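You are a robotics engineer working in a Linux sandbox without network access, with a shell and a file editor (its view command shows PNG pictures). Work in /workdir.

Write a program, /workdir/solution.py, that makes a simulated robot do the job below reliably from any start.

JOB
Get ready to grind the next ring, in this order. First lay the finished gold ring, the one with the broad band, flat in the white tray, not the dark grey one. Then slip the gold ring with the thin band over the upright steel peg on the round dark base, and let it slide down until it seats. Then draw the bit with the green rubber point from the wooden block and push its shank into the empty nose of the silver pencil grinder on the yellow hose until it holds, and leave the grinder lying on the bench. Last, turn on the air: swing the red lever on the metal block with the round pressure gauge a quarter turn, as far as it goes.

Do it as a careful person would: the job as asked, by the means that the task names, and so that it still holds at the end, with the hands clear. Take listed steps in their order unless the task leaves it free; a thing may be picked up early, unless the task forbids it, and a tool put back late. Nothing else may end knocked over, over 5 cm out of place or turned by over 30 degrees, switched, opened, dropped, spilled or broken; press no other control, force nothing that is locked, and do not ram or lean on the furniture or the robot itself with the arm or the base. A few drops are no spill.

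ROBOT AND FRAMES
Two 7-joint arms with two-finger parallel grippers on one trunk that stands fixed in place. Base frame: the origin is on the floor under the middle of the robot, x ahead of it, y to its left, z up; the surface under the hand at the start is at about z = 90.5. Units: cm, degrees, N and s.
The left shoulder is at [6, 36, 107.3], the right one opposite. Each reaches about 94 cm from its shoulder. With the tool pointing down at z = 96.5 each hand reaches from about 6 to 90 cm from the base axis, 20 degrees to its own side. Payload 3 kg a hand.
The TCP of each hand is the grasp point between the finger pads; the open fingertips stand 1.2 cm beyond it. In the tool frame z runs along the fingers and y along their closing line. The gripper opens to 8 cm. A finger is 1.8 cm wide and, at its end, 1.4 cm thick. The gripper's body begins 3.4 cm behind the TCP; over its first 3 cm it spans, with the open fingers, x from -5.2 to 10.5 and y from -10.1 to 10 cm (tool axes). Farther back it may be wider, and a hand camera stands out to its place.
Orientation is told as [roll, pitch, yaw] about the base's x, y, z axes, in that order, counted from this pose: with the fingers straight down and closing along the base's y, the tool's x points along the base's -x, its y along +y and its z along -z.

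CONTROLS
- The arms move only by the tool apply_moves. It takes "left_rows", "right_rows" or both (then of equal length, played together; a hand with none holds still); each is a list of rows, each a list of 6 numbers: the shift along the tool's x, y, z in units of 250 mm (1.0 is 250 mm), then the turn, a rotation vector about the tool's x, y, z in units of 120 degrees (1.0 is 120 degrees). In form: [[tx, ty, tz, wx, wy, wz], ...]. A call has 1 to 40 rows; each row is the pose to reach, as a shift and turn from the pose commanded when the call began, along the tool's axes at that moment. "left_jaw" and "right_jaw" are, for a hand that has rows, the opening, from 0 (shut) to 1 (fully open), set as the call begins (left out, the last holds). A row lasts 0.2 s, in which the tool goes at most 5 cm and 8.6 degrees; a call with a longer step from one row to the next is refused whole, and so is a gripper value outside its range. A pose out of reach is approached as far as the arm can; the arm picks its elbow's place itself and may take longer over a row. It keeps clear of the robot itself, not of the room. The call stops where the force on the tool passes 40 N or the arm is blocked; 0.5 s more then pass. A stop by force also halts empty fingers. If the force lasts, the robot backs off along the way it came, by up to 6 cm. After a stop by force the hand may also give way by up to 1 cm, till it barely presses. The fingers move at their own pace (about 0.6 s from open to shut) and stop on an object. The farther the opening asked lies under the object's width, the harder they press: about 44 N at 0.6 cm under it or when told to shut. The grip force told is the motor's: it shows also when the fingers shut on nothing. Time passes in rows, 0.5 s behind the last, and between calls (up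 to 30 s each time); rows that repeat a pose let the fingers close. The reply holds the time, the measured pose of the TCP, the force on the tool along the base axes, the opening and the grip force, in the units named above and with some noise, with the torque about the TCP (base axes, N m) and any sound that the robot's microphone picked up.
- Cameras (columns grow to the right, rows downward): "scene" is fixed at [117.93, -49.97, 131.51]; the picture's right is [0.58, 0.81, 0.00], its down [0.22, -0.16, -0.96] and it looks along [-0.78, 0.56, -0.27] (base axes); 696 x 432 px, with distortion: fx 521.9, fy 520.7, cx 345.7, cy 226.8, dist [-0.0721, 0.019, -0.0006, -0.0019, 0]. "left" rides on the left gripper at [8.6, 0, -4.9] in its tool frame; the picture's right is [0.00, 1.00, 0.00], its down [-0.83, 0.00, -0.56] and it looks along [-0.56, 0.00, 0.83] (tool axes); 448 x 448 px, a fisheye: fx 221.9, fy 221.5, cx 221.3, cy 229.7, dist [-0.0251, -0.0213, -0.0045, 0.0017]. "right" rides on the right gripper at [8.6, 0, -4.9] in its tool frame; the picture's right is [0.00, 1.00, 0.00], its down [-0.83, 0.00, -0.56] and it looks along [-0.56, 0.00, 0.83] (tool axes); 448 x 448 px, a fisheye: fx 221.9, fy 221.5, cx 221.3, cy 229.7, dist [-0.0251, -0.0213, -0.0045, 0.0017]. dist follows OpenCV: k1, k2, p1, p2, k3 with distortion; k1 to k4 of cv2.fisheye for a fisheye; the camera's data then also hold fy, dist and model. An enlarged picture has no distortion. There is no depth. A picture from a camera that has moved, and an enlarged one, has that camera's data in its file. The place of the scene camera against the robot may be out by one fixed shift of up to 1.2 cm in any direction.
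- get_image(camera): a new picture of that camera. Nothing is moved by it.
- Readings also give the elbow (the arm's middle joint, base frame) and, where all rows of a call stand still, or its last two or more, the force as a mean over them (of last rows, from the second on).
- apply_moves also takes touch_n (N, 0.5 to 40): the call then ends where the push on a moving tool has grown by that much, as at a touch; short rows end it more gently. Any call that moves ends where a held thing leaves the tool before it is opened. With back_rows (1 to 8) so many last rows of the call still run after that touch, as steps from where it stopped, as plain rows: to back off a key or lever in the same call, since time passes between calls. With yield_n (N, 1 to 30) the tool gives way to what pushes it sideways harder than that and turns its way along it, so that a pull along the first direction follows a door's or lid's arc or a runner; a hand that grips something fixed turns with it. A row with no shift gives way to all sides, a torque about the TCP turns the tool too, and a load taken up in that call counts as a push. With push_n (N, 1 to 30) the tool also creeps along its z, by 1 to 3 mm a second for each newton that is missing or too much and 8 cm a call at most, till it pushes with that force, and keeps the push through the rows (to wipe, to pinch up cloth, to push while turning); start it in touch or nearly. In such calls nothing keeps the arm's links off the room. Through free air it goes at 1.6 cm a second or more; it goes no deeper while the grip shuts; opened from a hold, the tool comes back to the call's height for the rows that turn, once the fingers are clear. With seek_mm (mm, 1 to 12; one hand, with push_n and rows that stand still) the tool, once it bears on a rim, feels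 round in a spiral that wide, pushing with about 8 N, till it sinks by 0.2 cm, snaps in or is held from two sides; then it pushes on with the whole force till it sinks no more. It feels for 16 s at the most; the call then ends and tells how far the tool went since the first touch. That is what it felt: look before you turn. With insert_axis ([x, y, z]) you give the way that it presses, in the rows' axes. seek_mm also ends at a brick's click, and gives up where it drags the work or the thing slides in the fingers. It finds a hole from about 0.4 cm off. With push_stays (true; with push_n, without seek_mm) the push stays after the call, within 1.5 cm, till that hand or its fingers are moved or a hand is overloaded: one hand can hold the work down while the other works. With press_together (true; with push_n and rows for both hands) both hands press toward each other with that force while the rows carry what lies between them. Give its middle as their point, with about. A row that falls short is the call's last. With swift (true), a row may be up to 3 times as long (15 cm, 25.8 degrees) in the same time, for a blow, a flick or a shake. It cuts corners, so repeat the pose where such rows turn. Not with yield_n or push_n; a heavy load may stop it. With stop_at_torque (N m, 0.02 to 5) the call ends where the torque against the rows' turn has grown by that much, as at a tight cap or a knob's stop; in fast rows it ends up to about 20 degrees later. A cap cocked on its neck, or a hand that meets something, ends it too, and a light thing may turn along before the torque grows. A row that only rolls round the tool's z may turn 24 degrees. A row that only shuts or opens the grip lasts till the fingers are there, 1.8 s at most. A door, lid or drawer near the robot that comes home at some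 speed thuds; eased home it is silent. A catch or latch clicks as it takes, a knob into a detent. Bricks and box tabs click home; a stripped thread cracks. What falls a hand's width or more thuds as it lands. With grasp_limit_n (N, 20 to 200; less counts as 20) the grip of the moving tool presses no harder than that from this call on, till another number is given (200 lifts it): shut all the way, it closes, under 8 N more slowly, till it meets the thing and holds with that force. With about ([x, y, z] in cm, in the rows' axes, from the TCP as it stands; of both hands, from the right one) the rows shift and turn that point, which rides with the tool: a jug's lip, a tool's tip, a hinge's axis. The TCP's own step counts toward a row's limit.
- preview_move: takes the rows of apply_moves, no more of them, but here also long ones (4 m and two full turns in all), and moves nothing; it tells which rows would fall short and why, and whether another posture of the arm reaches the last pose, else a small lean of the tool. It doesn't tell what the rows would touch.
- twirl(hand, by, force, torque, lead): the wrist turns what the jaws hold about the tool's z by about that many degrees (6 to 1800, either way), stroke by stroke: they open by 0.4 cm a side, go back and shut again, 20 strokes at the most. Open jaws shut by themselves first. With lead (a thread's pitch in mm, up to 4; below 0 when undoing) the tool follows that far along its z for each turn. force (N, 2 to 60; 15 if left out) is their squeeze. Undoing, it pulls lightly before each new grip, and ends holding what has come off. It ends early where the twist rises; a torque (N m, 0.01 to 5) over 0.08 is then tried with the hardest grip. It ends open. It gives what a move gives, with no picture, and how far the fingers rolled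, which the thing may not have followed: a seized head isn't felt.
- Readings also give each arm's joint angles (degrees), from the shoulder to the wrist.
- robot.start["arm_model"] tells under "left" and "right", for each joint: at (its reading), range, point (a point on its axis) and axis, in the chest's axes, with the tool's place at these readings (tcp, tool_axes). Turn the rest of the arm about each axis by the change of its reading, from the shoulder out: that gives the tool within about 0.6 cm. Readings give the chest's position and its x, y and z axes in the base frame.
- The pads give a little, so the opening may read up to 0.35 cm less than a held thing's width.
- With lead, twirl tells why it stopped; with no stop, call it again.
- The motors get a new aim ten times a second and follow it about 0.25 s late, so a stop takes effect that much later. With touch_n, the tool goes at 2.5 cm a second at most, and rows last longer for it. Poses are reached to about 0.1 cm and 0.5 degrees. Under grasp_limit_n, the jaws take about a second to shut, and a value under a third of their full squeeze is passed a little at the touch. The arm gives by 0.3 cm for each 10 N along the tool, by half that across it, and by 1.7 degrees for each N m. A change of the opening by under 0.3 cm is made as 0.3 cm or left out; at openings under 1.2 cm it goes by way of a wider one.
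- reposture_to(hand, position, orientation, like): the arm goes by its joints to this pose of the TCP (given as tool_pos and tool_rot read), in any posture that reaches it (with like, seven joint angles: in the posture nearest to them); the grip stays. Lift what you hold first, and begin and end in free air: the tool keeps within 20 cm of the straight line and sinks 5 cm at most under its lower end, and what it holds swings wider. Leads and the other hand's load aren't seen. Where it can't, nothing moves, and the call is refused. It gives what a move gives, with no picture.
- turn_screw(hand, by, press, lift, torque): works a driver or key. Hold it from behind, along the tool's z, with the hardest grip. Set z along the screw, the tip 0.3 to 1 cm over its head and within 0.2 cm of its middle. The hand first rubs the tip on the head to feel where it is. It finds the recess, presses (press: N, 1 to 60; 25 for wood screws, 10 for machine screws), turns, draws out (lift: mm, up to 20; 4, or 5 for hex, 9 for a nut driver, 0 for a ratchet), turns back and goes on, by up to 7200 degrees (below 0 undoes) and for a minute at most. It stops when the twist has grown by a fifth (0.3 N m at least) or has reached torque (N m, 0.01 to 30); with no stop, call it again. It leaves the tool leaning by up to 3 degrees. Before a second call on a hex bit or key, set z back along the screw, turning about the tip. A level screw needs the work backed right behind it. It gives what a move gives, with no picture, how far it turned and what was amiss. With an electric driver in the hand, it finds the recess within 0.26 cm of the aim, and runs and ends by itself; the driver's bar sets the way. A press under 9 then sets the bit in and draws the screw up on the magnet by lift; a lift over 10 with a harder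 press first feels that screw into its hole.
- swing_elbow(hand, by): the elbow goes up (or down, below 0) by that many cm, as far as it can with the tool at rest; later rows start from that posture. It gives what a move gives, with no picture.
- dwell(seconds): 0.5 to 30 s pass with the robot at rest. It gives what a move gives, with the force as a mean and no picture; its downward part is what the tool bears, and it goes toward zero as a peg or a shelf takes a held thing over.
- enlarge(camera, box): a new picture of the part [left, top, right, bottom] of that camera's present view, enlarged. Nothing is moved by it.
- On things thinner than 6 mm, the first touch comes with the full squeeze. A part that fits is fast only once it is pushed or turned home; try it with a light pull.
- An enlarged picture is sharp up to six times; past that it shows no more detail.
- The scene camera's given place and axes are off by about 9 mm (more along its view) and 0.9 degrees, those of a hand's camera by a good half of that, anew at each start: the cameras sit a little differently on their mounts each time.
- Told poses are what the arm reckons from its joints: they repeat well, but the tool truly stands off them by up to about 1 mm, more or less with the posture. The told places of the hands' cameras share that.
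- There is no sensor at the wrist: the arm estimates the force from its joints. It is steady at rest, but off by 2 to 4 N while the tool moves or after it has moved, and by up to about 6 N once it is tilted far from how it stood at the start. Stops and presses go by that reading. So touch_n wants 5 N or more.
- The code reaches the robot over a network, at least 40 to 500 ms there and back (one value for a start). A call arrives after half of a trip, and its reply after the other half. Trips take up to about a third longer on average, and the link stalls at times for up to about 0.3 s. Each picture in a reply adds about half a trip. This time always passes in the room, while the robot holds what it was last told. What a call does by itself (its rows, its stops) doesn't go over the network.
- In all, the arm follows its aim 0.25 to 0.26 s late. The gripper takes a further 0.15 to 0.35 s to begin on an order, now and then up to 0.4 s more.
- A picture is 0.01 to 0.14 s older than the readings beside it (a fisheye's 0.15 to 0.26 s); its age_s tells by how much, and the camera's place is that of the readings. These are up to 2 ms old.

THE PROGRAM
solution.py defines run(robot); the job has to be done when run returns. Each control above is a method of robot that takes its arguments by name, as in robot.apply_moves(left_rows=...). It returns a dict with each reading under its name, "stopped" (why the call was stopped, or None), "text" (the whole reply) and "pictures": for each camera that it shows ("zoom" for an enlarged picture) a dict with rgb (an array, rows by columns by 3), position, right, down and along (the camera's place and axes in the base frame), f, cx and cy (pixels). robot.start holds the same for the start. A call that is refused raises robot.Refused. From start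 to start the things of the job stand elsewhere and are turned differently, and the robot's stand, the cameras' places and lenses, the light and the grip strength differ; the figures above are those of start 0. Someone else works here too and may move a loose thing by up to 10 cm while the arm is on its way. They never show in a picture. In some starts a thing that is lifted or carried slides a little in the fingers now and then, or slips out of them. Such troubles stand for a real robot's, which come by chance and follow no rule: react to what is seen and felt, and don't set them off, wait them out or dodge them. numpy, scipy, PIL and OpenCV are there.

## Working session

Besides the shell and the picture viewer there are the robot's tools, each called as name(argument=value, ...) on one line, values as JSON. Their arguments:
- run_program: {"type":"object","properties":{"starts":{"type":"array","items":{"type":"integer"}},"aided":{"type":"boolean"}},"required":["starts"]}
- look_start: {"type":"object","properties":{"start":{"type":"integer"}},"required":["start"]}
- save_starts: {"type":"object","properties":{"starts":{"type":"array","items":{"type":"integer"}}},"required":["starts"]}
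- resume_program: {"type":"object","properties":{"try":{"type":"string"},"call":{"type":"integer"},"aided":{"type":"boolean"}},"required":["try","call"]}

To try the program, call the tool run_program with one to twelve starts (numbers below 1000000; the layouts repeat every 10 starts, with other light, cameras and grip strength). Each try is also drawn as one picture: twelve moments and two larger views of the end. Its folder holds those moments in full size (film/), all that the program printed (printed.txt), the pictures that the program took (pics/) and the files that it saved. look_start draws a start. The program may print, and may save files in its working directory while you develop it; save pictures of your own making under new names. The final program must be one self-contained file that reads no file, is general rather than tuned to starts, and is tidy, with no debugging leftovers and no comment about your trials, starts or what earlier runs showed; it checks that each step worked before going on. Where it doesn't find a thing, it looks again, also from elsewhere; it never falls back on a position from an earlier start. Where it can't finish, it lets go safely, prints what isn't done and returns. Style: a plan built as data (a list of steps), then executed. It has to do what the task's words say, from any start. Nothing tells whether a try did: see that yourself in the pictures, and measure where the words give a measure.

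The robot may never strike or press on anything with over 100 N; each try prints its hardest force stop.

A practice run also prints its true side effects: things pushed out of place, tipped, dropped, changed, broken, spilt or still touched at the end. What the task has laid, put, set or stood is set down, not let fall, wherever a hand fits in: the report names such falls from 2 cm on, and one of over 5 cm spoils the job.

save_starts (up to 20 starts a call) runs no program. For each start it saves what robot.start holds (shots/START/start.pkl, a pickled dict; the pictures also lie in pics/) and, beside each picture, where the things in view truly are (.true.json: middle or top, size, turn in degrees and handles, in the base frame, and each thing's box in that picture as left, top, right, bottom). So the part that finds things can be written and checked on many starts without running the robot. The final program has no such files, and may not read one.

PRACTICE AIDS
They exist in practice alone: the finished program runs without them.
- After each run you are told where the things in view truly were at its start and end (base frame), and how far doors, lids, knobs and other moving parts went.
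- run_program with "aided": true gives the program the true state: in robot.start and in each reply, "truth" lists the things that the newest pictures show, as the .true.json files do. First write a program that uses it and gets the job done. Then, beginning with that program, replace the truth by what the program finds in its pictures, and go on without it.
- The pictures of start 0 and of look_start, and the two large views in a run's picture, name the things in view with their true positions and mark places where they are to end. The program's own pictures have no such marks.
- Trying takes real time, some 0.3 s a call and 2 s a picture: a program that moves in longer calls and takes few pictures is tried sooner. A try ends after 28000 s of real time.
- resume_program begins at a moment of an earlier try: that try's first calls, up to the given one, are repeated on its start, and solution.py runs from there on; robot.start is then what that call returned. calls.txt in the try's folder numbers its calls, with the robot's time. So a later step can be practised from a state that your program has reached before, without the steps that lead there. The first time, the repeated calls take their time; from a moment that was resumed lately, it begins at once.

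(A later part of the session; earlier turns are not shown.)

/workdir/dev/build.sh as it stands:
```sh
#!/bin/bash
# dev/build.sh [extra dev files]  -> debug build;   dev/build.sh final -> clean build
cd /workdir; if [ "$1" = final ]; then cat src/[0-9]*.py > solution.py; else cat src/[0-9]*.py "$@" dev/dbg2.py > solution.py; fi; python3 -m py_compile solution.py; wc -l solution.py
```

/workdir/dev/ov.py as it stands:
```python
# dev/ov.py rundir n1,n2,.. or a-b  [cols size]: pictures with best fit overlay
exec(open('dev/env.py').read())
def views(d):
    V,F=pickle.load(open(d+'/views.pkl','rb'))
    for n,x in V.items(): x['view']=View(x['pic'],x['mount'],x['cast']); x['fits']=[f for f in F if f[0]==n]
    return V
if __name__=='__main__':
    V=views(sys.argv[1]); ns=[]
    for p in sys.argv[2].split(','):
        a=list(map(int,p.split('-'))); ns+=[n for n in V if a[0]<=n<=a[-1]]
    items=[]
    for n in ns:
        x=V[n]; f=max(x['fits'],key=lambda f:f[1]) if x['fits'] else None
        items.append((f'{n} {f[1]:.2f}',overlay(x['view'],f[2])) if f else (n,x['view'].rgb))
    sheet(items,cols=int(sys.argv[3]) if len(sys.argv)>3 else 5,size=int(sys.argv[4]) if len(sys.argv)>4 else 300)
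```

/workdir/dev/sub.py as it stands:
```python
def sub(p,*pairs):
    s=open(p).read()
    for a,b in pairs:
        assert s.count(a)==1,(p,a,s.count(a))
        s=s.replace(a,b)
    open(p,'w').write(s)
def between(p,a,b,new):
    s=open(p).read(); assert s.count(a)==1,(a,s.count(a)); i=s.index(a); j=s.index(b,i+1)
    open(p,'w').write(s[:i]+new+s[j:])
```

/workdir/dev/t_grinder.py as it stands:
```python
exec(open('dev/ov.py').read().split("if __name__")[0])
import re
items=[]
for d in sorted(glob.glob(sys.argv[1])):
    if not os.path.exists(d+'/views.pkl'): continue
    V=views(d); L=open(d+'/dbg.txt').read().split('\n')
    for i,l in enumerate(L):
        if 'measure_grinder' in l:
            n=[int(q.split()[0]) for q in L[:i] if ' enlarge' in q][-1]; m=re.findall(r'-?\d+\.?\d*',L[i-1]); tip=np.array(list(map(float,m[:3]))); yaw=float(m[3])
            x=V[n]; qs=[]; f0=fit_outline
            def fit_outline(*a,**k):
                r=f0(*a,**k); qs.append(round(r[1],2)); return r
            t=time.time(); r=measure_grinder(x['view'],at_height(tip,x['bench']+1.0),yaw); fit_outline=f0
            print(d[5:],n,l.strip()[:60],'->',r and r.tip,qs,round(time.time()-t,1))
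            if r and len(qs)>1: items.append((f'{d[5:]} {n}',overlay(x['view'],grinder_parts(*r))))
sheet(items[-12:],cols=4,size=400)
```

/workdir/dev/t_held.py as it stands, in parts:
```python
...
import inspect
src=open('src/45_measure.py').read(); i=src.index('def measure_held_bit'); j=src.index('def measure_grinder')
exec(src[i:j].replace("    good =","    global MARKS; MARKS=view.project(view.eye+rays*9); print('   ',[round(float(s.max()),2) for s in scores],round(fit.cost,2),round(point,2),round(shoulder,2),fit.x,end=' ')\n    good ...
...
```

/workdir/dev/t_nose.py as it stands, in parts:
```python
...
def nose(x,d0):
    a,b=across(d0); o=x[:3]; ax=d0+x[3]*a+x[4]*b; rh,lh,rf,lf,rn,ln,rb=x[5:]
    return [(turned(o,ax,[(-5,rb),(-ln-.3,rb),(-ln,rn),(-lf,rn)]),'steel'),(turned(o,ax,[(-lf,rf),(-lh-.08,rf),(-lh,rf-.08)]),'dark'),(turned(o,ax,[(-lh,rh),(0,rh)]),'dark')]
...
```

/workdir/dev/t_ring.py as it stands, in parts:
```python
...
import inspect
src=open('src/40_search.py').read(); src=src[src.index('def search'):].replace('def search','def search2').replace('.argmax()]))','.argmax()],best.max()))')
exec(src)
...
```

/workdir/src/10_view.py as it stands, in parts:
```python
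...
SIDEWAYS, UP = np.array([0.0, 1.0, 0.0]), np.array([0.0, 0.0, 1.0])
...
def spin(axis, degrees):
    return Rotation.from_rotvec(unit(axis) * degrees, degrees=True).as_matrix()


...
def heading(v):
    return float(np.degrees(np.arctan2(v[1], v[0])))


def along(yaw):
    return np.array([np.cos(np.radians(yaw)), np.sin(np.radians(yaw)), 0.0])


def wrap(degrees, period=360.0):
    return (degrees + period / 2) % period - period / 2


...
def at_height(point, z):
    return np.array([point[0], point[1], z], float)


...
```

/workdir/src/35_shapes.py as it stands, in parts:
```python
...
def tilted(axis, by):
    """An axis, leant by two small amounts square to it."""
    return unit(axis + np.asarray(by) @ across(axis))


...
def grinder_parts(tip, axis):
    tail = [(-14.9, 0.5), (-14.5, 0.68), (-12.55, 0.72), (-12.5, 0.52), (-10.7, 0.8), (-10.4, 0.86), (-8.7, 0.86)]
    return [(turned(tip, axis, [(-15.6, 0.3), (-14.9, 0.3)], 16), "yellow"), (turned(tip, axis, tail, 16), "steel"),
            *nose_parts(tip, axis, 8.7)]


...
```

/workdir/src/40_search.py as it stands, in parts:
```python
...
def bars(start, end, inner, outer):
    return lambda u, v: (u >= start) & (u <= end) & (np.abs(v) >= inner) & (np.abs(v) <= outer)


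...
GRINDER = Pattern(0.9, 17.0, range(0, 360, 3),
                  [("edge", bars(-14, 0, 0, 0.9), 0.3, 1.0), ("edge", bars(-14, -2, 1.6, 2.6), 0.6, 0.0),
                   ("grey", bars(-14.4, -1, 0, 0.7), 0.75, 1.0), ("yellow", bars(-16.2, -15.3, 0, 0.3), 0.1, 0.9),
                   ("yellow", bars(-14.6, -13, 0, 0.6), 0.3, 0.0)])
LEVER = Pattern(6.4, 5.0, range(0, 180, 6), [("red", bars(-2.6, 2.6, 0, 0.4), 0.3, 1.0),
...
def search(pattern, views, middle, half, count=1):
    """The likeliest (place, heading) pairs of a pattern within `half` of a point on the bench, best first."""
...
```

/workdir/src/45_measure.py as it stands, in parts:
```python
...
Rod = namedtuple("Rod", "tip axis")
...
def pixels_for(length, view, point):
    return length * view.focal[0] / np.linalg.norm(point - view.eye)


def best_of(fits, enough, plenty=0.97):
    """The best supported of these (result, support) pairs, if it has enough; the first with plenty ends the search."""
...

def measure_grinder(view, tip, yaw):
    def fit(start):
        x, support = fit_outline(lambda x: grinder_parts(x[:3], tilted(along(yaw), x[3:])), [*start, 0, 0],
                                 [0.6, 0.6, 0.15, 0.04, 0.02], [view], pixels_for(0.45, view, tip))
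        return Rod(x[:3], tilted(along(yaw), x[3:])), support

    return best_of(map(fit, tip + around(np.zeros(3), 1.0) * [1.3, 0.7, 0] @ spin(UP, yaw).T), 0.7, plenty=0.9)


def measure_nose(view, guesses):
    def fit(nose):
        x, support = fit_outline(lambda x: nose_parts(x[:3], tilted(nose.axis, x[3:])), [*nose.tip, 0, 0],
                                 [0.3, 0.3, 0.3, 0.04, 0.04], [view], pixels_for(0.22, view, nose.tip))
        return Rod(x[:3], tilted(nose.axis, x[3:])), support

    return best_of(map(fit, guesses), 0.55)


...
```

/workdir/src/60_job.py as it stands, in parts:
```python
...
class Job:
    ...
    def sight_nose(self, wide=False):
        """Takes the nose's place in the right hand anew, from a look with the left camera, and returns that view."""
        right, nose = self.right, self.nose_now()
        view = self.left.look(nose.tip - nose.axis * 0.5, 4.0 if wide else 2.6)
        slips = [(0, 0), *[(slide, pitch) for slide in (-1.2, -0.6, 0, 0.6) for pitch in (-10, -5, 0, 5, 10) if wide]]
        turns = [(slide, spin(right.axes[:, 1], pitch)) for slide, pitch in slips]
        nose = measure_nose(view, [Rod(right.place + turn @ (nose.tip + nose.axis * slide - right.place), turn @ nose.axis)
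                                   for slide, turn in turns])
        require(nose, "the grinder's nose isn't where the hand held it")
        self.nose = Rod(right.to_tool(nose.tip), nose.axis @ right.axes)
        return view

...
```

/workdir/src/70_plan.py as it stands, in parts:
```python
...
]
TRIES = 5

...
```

View /workdir/v/a.png

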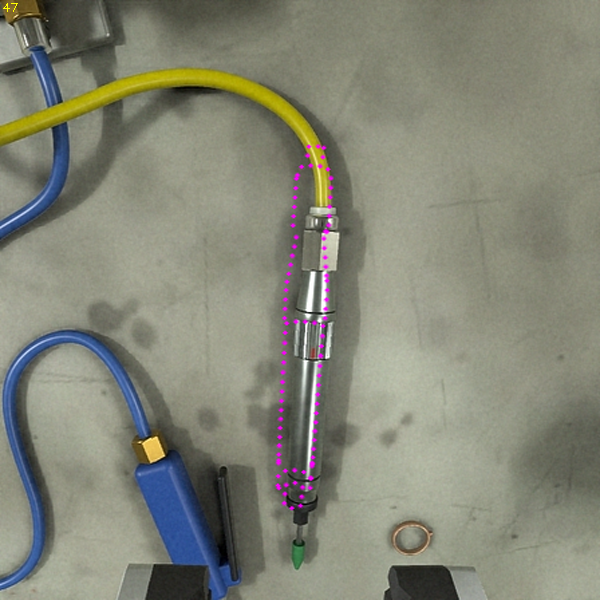

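```bash
cd /workdir && cat > dev/t_gsearch.py <<'E'
exec(open('dev/ov.py').read().split("if __name__")[0])
import re
def pat(e1,e2,yw,yv):
    return GRINDER._replace(signs=[("edge", bars(-14, 0, 0, 0.9), *e1), ("edge", bars(-14, -2, 1.6, 2.6), *e2),
                   ("grey", bars(-14.4, -1, 0, 0.7), 0.75, 1.0), ("yellow", bars(-16.2, -15.3, 0, 0.3), 0.1, 0.9),
                   ("yellow", bars(-14.6, -13, 0, yw), yv, 0.0)])
P=[GRINDER,pat((.3,1),(.6,0),1.4,.12),pat((.3,1),(1,0),1.4,.12),pat((.4,1),(1.2,0),1.4,.12)]
fix={('024_start44',84):[65.5,-2.45,54],('024_start44',126):[63.5,.85,75],('024_start47',118):None}
E_=[]
for d in sorted(glob.glob(sys.argv[1])):
    if not os.path.exists(d+'/views.pkl'): continue
    V=views(d); L=open(d+'/dbg.txt').read().split('\n')
    for i,l in enumerate(L):
        if 'measure_grinder' in l and 'None' not in l:
            n=[int(q.split()[0]) for q in L[:i] if ' enlarge' in q][-1]; m=list(map(float,re.findall(r'-?\d+\.?\d*',l.split('measure_grinder')[1]))); tip=np.array(m[:3]); yaw=heading(m[3:])
            x=V[n]; ov=[V[k]['view'] for k in sorted(V) if k<n and V[k]['side']=='right' and V[k]['view'].fisheye is not None][-2:]
            out=[]
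            for p in P:
                a=search(p,[x['view']],at_height(tip,x['bench']),3.0); b=search(p,ov,at_height(tip-[5,0,0],x['bench']),np.array([20,14]),2)
                f=lambda r:'None' if not r else '%5.1f %4.1f %2d'%(*((r[0][0]-tip)@spin(UP,yaw))[:2],wrap(r[0][1]-yaw))
                out.append(f(a)+' /'+f(b)+' n%d'%len(b))
            print(d[5:],n,' | '.join(out))
E
python3 dev/t_gsearch.py 'runs/02*' | cut -c1-200
```

```text
022_start46 121   0.3 -0.2  0 /  0.0 -0.5  0 n1 |   0.3 -0.2  0 /  0.0 -0.5  0 n1 |   0.3 -0.2  0 /  0.0 -0.5  0 n1 |   0.3 -0.2  0 /  0.0 -0.5  0 n1
022_start46 212  -0.5  0.2  1 /  0.0 -0.5 -1 n1 |  -0.5  0.2  1 /  0.0 -0.5 -1 n1 |  -0.5  0.2  1 /  0.0 -0.5 -1 n1 |   0.3 -0.5 -1 /  0.0 -0.5 -1 n1
022_start48 119   0.2  0.0  0 /  0.0 -0.2  0 n1 |   0.2  0.0  0 /  0.0 -0.2  0 n1 |   0.2  0.0  0 /  0.0 -0.2  0 n2 |   0.2  0.0  0 /  0.0 -0.2  0 n1
022_start48 186  -0.2 -0.0  0 / -0.2 -0.0  0 n1 |  -0.2 -0.0  0 / -0.2 -0.0  0 n1 |  -0.2 -0.0  0 / -0.2 -0.0  0 n1 |  -0.2 -0.0  0 / -0.2 -0.0  0 n1
022_start49 121  -0.5  0.5  2 / -0.5 -0.5  0 n1 |  -0.5  0.5  2 / -0.5 -0.5  0 n1 |  -0.2 -0.3  0 / -0.2 -0.5  0 n2 |  -0.2 -0.3  0 /  0.0 -0.5  0 n2
022_start49 155  -0.2 -0.3  0 / -0.2 -0.5  0 n1 |  -0.2 -0.3  0 / -0.2 -0.5  0 n1 |  -0.2 -0.3  0 / -0.2 -0.5  0 n2 |  -0.2 -0.3  0 / -0.2 -0.5  0 n2
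022_start50 123   0.0 -0.2  0 / -0.2 -0.8  0 n1 |   0.0 -0.2  0 / -0.2 -0.8  0 n1 |   0.0 -0.2  0 / -0.2 -0.8  0 n1 |   0.0 -0.2  0 / -0.2 -0.8  0 n1
022_start50 159   0.0 -0.2  0 / -0.2 -0.8  0 n1 |   0.0 -0.2  0 / -0.2 -0.8  0 n1 |  -0.2 -0.3  0 / -0.2 -0.8  0 n2 |  -0.2 -0.3  0 / -0.2 -0.8  0 n1
022_start51 121   0.2  0.0  0 / -0.2 -0.5  0 n1 |   0.2  0.0  0 / -0.2 -0.5  0 n1 |   0.2  0.0  0 / -0.2 -0.5  0 n2 |   0.0 -0.2  0 / -0.2 -0.5  0 n2
022_start51 156   0.0  0.0  0 / -0.2 -0.5  0 n1 |   0.0  0.0  0 / -0.2 -0.5  0 n1 |   0.2  0.0  0 / -0.2 -0.5  0 n2 |   0.2  0.0  0 /  0.1 -1.2 -2 n2
022_start52 148  -0.0  0.0  0 / -0.2 -0.3  0 n1 |  -0.0  0.0  0 / -0.2 -0.3  0 n1 |  -0.0  0.0  0 / -0.2 -0.3  0 n2 |  -0.0  0.0  0 / -0.2 -0.3  0 n1
022_start52 183  -0.3  0.2  1 / -0.2 -0.5  1 n1 |  -0.3  0.2  1 / -0.2 -0.5  1 n1 |   0.0 -0.5 -1 / -0.2 -0.5  1 n2 |   0.0 -0.5 -1 / -0.2 -0.5  1 n1
022_start53 119   0.0 -0.2  0 /  0.0 -0.5  0 n1 |   0.0 -0.2  0 /  0.0 -0.5  0 n1 |   0.0 -0.2  0 /  0.0 -0.5  0 n2 |   0.0 -0.2  0 /  0.0 -0.5  0 n2
022_start53 152  -0.2 -0.0  0 / -0.5 -0.8  0 n1 |  -0.2 -0.0  0 / -0.5 -0.8  0 n1 |   0.2  0.0  0 / -0.2 -0.8  0 n2 |   0.2  0.0  0 / -0.2 -0.8  0 n2
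024_start44 68   0.3 -0.2  0 /  0.0 -0.5  0 n1 |   0.3 -0.2  0 /  0.0 -0.5  0 n1 |   0.3 -0.2  0 /  0.0 -0.5  0 n2 |   0.3 -0.2  0 /  0.0 -0.5  0 n1
024_start44 84  -0.7  0.1  3 / -0.1 -0.3  0 n1 |   1.4 -1.1 -5 /  1.1 -1.1 -5 n1 |   1.6 -1.0 -5 /  1.1 -1.1 -5 n2 |   1.6 -1.0 -5 /  1.2  0.5  0 n1
024_start44 126  -0.6  0.4  0 / -0.5  1.2  3 n1 |  -0.6  0.4  0 / -0.5  1.2  3 n1 |   0.1 -0.5 -2 / -0.5  1.2  3 n1 |   0.1 -0.5 -2 / -0.5 -1.4 -5 n1
024_start44 146  -0.0  0.2  1 /  0.0 -0.7 -1 n1 |  -0.0  0.2  1 /  0.0 -0.7 -1 n1 |  -0.0  0.2  1 /  0.0 -0.7 -1 n2 |   0.3 -0.5 -1 /  0.0 -0.7 -1 n2
024_start47 67   0.3 -0.2  0 /  0.0 -0.7  0 n1 |   0.3 -0.2  0 /  0.0 -0.7  0 n1 |   0.3 -0.2  0 /  0.0 -0.7  0 n2 |   0.3 -0.2  0 /  0.0 -0.7  0 n2
024_start47 83  -0.0 -0.0  0 / -0.3 -0.2  0 n1 |  -0.0 -0.0  0 / -0.3 -0.2  0 n1 |  -0.0 -0.0  0 / -0.3 -1.0 -3 n2 |  -0.4  0.6  2 / -0.3 -1.0 -3 n2
024_start47 118  -0.4 -0.6  0 / -1.5 -0.4  2 n1 |   0.9 -1.6 -6 /None n0 |   1.3  1.1  2 /  0.7  0.2  0 n1 |   1.3  1.1  2 /  0.7  0.2  0 n1
024_start47 138  -0.2 -0.0  0 /  0.0 -0.2  0 n1 |  -0.2 -0.0  0 /  0.0 -0.2  0 n1 |  -0.2 -0.0  0 /  0.0 -0.2  0 n2 |  -0.2 -0.0  0 /  0.0 -0.2  0 n2
024_start52 142  -0.2 -0.3  0 /  0.3 -0.7  0 n1 |  -0.2 -0.3  0 /  0.3 -0.7  0 n1 |  -0.2 -0.3  0 /  0.3 -0.7  0 n1 |   0.0 -0.2  0 /  0.3 -0.7  0 n1
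```

```bash
cd /workdir && python3 - <<'E'
exec(open('dev/sub.py').read())
between('src/45_measure.py','def measure_grinder(','def measure_nose(','''def measure_grinder(view, tip, yaw):
    """The lying grinder's nose. Of the guess, the place where the hose begins is the surest part."""
    def fit(aside, turn):
        axis = along(yaw + turn)
        start = tip + 14.9 * (axis - along(yaw)) + aside * along(yaw + 90)
        x, support = fit_outline(lambda x: grinder_parts(x[:3], tilted(axis, x[3:])), [*start, 0, 0],
                                 [0.6, 0.6, 0.15, 0.04, 0.02], [view], pixels_for(0.45, view, tip))
        return Rod(x[:3], tilted(axis, x[3:])), support

    return best_of((fit(aside, turn) for aside in (0, 0.5, -0.5) for turn in (0, 4, -4)), 0.7, plenty=0.9)


''')
sub('src/40_search.py',('("edge", bars(-14, -2, 1.6, 2.6), 0.6, 0.0)','("edge", bars(-14, -2, 1.6, 2.6), 1.0, 0.0)'),('("yellow", bars(-14.6, -13, 0, 0.6), 0.3, 0.0)','("yellow", bars(-14.6, -13, 0, 1.4), 0.12, 0.0)'))
sub('dev/t_grinder.py',("t=time.time(); r=","t=time.time(); tip,yaw=search(GRINDER,[x['view']],at_height(tip,x['bench']),3.0)[0]; r="))
E
python3 dev/t_grinder.py 'runs/0[12]*' | cut -c1-200 > /tmp/o.txt; wc -l /tmp/o.txt; grep ',' /tmp/o.txt; grep -v ',' /tmp/o.txt | awk '{print $1,$2,$5,$6,$7,$8,$(NF-5),$(NF-4),$(NF-3),$(NF-2),$(NF-1)}' | head -50
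```

```text
46 /tmp/o.txt
018_start42 114 q0.89    measure_grinder ([75.18 -5.55 91.39] [ 1.   -0.04   -> [75.18 -5.55 91.36] [0.89, 0.9, 0.9, 0.89, 0.9, 0.9, 0.89, 0.89, 0.89] 1.9
022_start46 121 q0.90    measure_grinder ([70.05 -5.52 91.3 ] [ 1.   -0.04 - -> [70.05 -5.52 91.3 ] [0.9, 0.89, 0.9] 1.4
022_start51 156 q0.90    measure_grinder ([65.17 -0.5  91.47] [ 1.   -0.06 - -> [65.16 -0.49 91.49] [0.89, 0.9] 1.3
022_start52 183 q0.87    measure_grinder ([75.13 -5.55 91.4 ] [ 1.   -0.07 - -> [75.19 -5.55 91.31] [0.88, 0.87, 0.88, 0.88, 0.87, 0.89, 0.88, 0.88, 0.86] 1.9
024_start44 84 q0.80    measure_grinder ([65.01 -4.22 91.51] [ 0.59  0.8  - -> [66.18 -2.87 91.27] [0.82, 0.82, 0.83, 0.83, 0.81, 0.83, 0.82, 0.84, 0.7] 1.9
024_start44 126 q0.70    measure_grinder ([62.5   1.15 91.65] [ 0.17  0.99 - -> [63.51  0.88 91.12] [0.68, 0.72, 0.93] 1.5
024_start47 118 q0.83    measure_grinder ([58.7   2.49 91.54] [0.25 0.97 0.0 -> [58.72  2.55 91.51] [0.76, 0.85, 0.64, 0.76, 0.84, 0.75, 0.7, 0.76, 0.63] 1.9
015_start30 121 ([70.06 -5.49 91.36] [ -> [70.06 -5.49 91.36] [0.94]
015_start30 154 ([70.14 -5.34 91.25] [ -> [70.14 -5.34 91.25] [0.94]
016_start31 137 ([65.05 -0.6 91.42] [ -> [65.07 -0.6 91.37] [0.94]
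016_start32 121 ([75.22 -5.61 91.25] [ -> [75.16 -5.62 91.37] [0.94]
016_start32 155 ([74.9 -5.27 91.33] [ -> [74.9 -5.27 91.33] [0.94]
016_start33 117 ([70.08 -0.56 91.28] [ -> [70.08 -0.56 91.28] [0.91]
016_start33 151 ([70.37 -0.4 91.35] [ -> [70.37 -0.4 91.35] [0.91]
016_start34 121 ([ 70.19 -10.55 91.34] [ 70.19 -10.55 91.34] [0.93]
016_start34 156 ([ 70.54 -10.34 91.35] 70.43 -10.33 91.5 ] [0.95]
016_start35 120 ([70.09 -5.55 91.45] [ -> [70.07 -5.55 91.46] [0.94]
016_start35 155 ([70.35 -5.17 91.37] [ -> [70.35 -5.17 91.38] [0.93]
016_start36 119 ([70.1 -5.63 91.49] [ -> [70.11 -5.63 91.46] [0.93]
016_start36 154 ([70.33 -5.62 91.45] [ -> [70.33 -5.62 91.45] [0.92]
016_start37 121 ([65.13 -5.51 91.27] [ -> [65.1 -5.5 91.27] [0.92]
016_start37 156 ([65.58 -5.42 91.37] [ -> [65.57 -5.42 91.36] [0.94]
016_start38 119 ([ 65.21 -10.67 91.24] [ 65.21 -10.67 91.24] [0.91]
016_start38 152 ([ 65.27 -10.9 91.26] [ 65.27 -10.9 91.26] [0.92]
016_start39 121 ([65.1 -5.59 91.38] [ -> [65.1 -5.59 91.38] [0.9]
016_start39 155 ([65.28 -5.7 91.33] [ -> [65.28 -5.7 91.33] [0.9]
017_start41 133 ([65.04 -0.71 91.42] [ -> [65.04 -0.71 91.39] [0.94]
019_start42 176 ([75.09 -6.26 91.29] [ -> [75.09 -6.26 91.29] [0.95]
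019_start42 207 ([75.1 -6.19 91.34] [ -> [75.1 -6.19 91.34] [0.9]
022_start46 212 ([70.32 -5.38 91.27] [ -> [70.32 -5.38 91.28] [0.9]
022_start48 119 ([ 65.1 -10.6 91.11] [ 65.05 -10.6 91.18] [0.94]
022_start48 186 ([ 65.22 -10.64 91.09] [ 65.21 -10.64 91.09] [0.92]
022_start49 121 ([65.11 -5.57 91.44] [ -> [65.08 -5.57 91.47] [0.94]
022_start49 155 ([65.21 -5.61 91.38] [ -> [65.22 -5.61 91.37] [0.92]
022_start50 123 ([70.11 -5.52 91.28] [ [70.11 -5.52 91.3 ] [0.92]
022_start50 159 ([70.44 -5.46 91.34] [ -> [70.44 -5.44 91.32] [0.93]
022_start51 121 ([65.13 -0.54 91.49] [ -> [65.15 -0.54 91.45] [0.93]
022_start52 148 ([75.28 -5.58 91.28] [ -> [75.26 -5.6 91.31] [0.94]
022_start53 119 ([70.1 -0.6 91.35] [ -> [70.1 -0.6 91.35] [0.92]
022_start53 152 ([70.31 -0.39 91.34] [ [70.31 -0.38 91.3 ] [0.95]
024_start44 68 ([ 70. -10.49 91.34] [ 70.05 -10.49 91.24] [0.92]
024_start44 146 ([ 69.94 -10.51 91.19] [ 69.95 -10.53 91.13] [0.94]
024_start47 67 ([65.06 -5.64 91.16] [ -> [65.05 -5.63 91.17] [0.93]
024_start47 83 ([64.54 -3.46 91.66] [ -> [64.51 -3.48 91.63] [0.91]
024_start47 138 ([66.62 -5.68 91.25] [ -> [66.61 -5.69 91.26] [0.94]
024_start52 142 ([75.06 -5.49 91.08] [ -> [75.05 -5.49 91.09] [0.93]
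```

```bash
cd /workdir && python3 dev/t_grinder.py 'runs/024*' >/dev/null; echo ok
```

```text
ok
```

View /workdir/v/a.png

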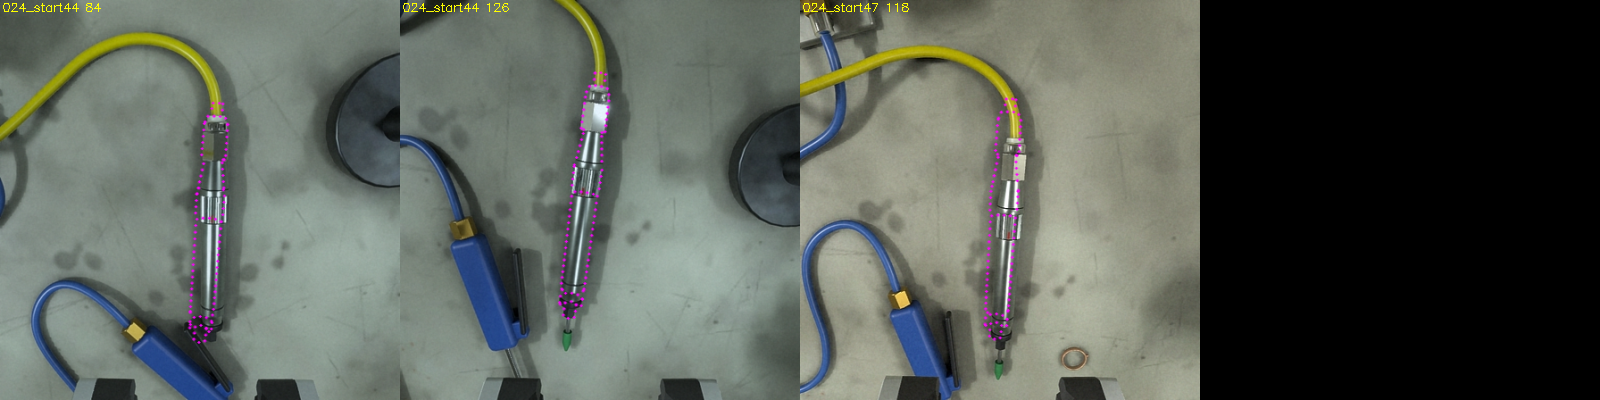

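```bash
cd /workdir && python3 - <<'E'
exec(open('dev/sub.py').read())
between('src/45_measure.py','def measure_grinder(','def measure_nose(','''def measure_grinder(view, tip, yaw):
    """The lying grinder's nose. Of the guess, the place where the hose begins is the surest part."""
    def nose(x):
        axis = tilted(along(yaw), x[3:])
        return Rod(tip + spin(UP, yaw) @ x[:3] + 14.9 * (axis - along(yaw)), axis)

    def fit(aside, turn):
        x, support = fit_outline(lambda x: grinder_parts(*nose(x)), [0, aside, 0, turn, 0], [0.25, 0.4, 0.15, 0.04, 0.015],
                                 [view], pixels_for(0.3, view, tip))
        return nose(x), support

    return best_of((fit(aside, turn) for aside in (0, 0.5, -0.5) for turn in (0, 0.05, -0.05)), 0.7, plenty=0.9)


''')
E
python3 dev/t_grinder.py 'runs/0[12]*' | cut -c1-200 > /tmp/o.txt; wc -l /tmp/o.txt; grep ',' /tmp/o.txt; python3 - <<'E'
import re,numpy as np
D=[]
for l in open('/tmp/o.txt'):
    a,b=l.split('->'); f=lambda s:np.array(list(map(float,re.findall(r'-?\d+\.\d*',s)))[:3])
    D.append(f(b)-f(a.split('grinder')[1]))
D=np.array(D); print(np.round(np.sort(np.abs(D),0)[-8:],2))
E
```

```text
46 /tmp/o.txt
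016_start33 151 q0.91    measure_grinder ([70.37 -0.4  91.35] [ 1.   -0.03 - -> [70.43 -0.4  91.22] [0.9, 0.91] 1.4
018_start42 114 q0.89    measure_grinder ([75.18 -5.55 91.39] [ 1.   -0.04   -> [75.2  -5.55 91.27] [0.89, 0.89, 0.89, 0.89, 0.88, 0.9, 0.89, 0.89, 0.89] 1.9
022_start46 121 q0.90    measure_grinder ([70.05 -5.52 91.3 ] [ 1.   -0.04 - -> [70.06 -5.51 91.25] [0.9, 0.9] 1.4
022_start52 183 q0.87    measure_grinder ([75.13 -5.55 91.4 ] [ 1.   -0.07 - -> [75.22 -5.54 91.24] [0.88, 0.88, 0.88, 0.88, 0.88, 0.88, 0.89, 0.88, 0.86] 1.9
024_start44 84 q0.80    measure_grinder ([65.01 -4.22 91.51] [ 0.59  0.8  - -> [66.19 -2.88 91.23] [0.81, 0.82, 0.83, 0.8, 0.8, 0.82, 0.83, 0.81, 0.8] 1.8
024_start44 126 q0.70    measure_grinder ([62.5   1.15 91.65] [ 0.17  0.99 - -> [63.52  0.9  91.03] [0.71, 0.94] 1.4
024_start47 118 q0.83    measure_grinder ([58.7   2.49 91.54] [0.25 0.97 0.0 -> [58.59  4.04 90.78] [0.84, 0.68, 0.77, 0.75, 0.73, 0.87, 0.66, 0.64, 0.83] 1.9
[[0.06 0.02 0.16]
 [0.07 0.02 0.2 ]
 [0.09 0.03 0.2 ]
 [0.11 0.04 0.28]
 [0.13 0.05 0.29]
 [0.16 0.25 0.3 ]
 [1.02 1.34 0.62]
 [1.18 1.55 0.76]]
```

View /workdir/v/a.png

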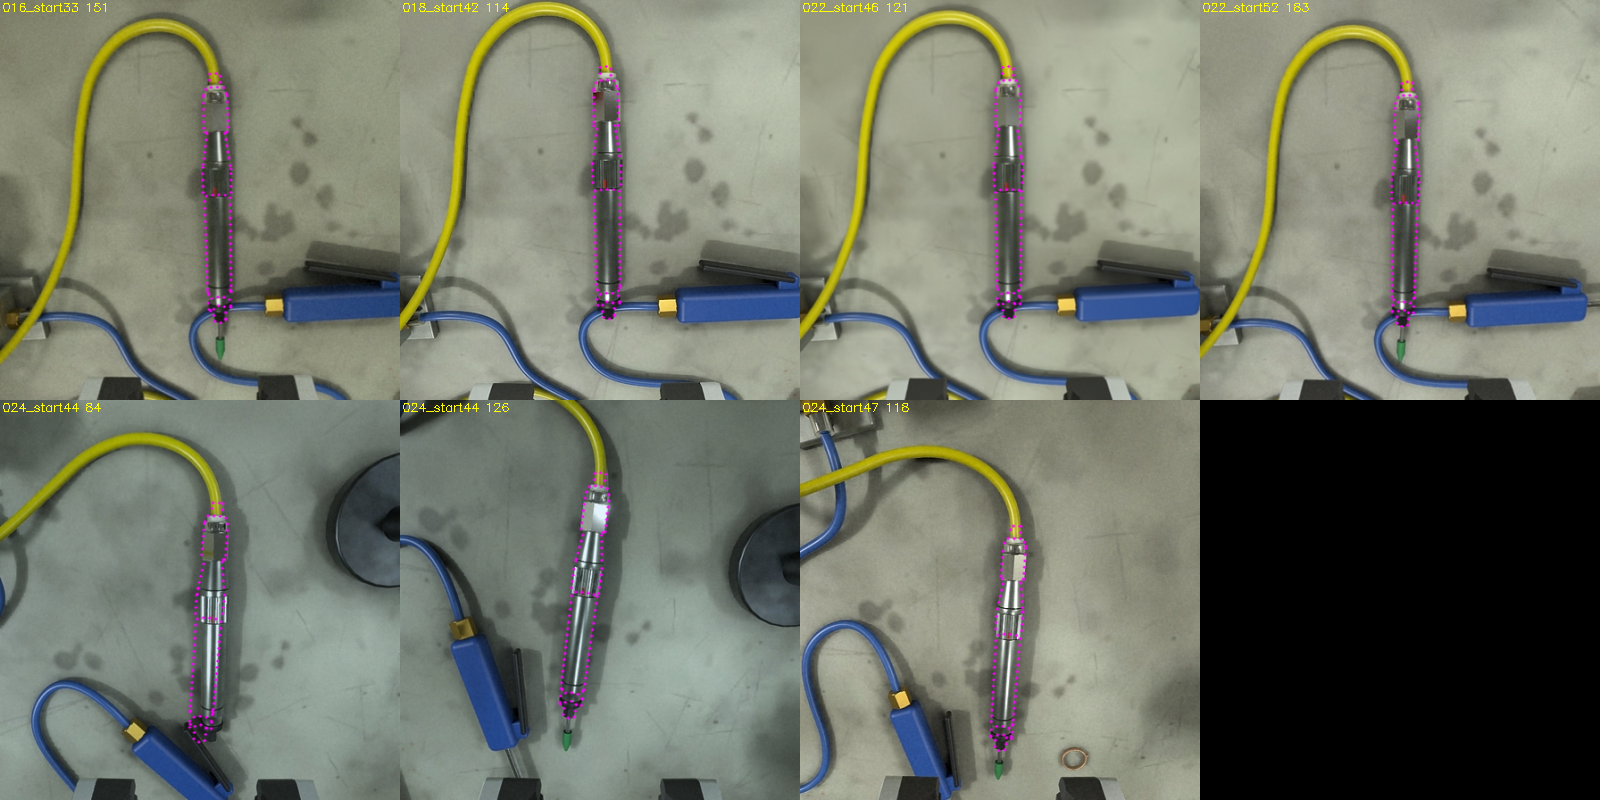

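```bash
cd /workdir && python3 - <<'E'
exec(open('dev/sub.py').read())
sub('src/60_job.py',('''        slips = [(0, 0), *[(slide, pitch) for slide in (-1.2, -0.6, 0, 0.6) for pitch in (-10, -5, 0, 5, 10) if wide]]
''','''        slips = product((0, -0.6, 0.6, -1.2, 1.2), (0, -5, 5, -10, 10)) if wide else [(0, 0)]
'''))
sub('src/70_plan.py',('TRIES = 5','TRIES = 8'))
E
dev/build.sh
```

```text
1524 solution.py
```

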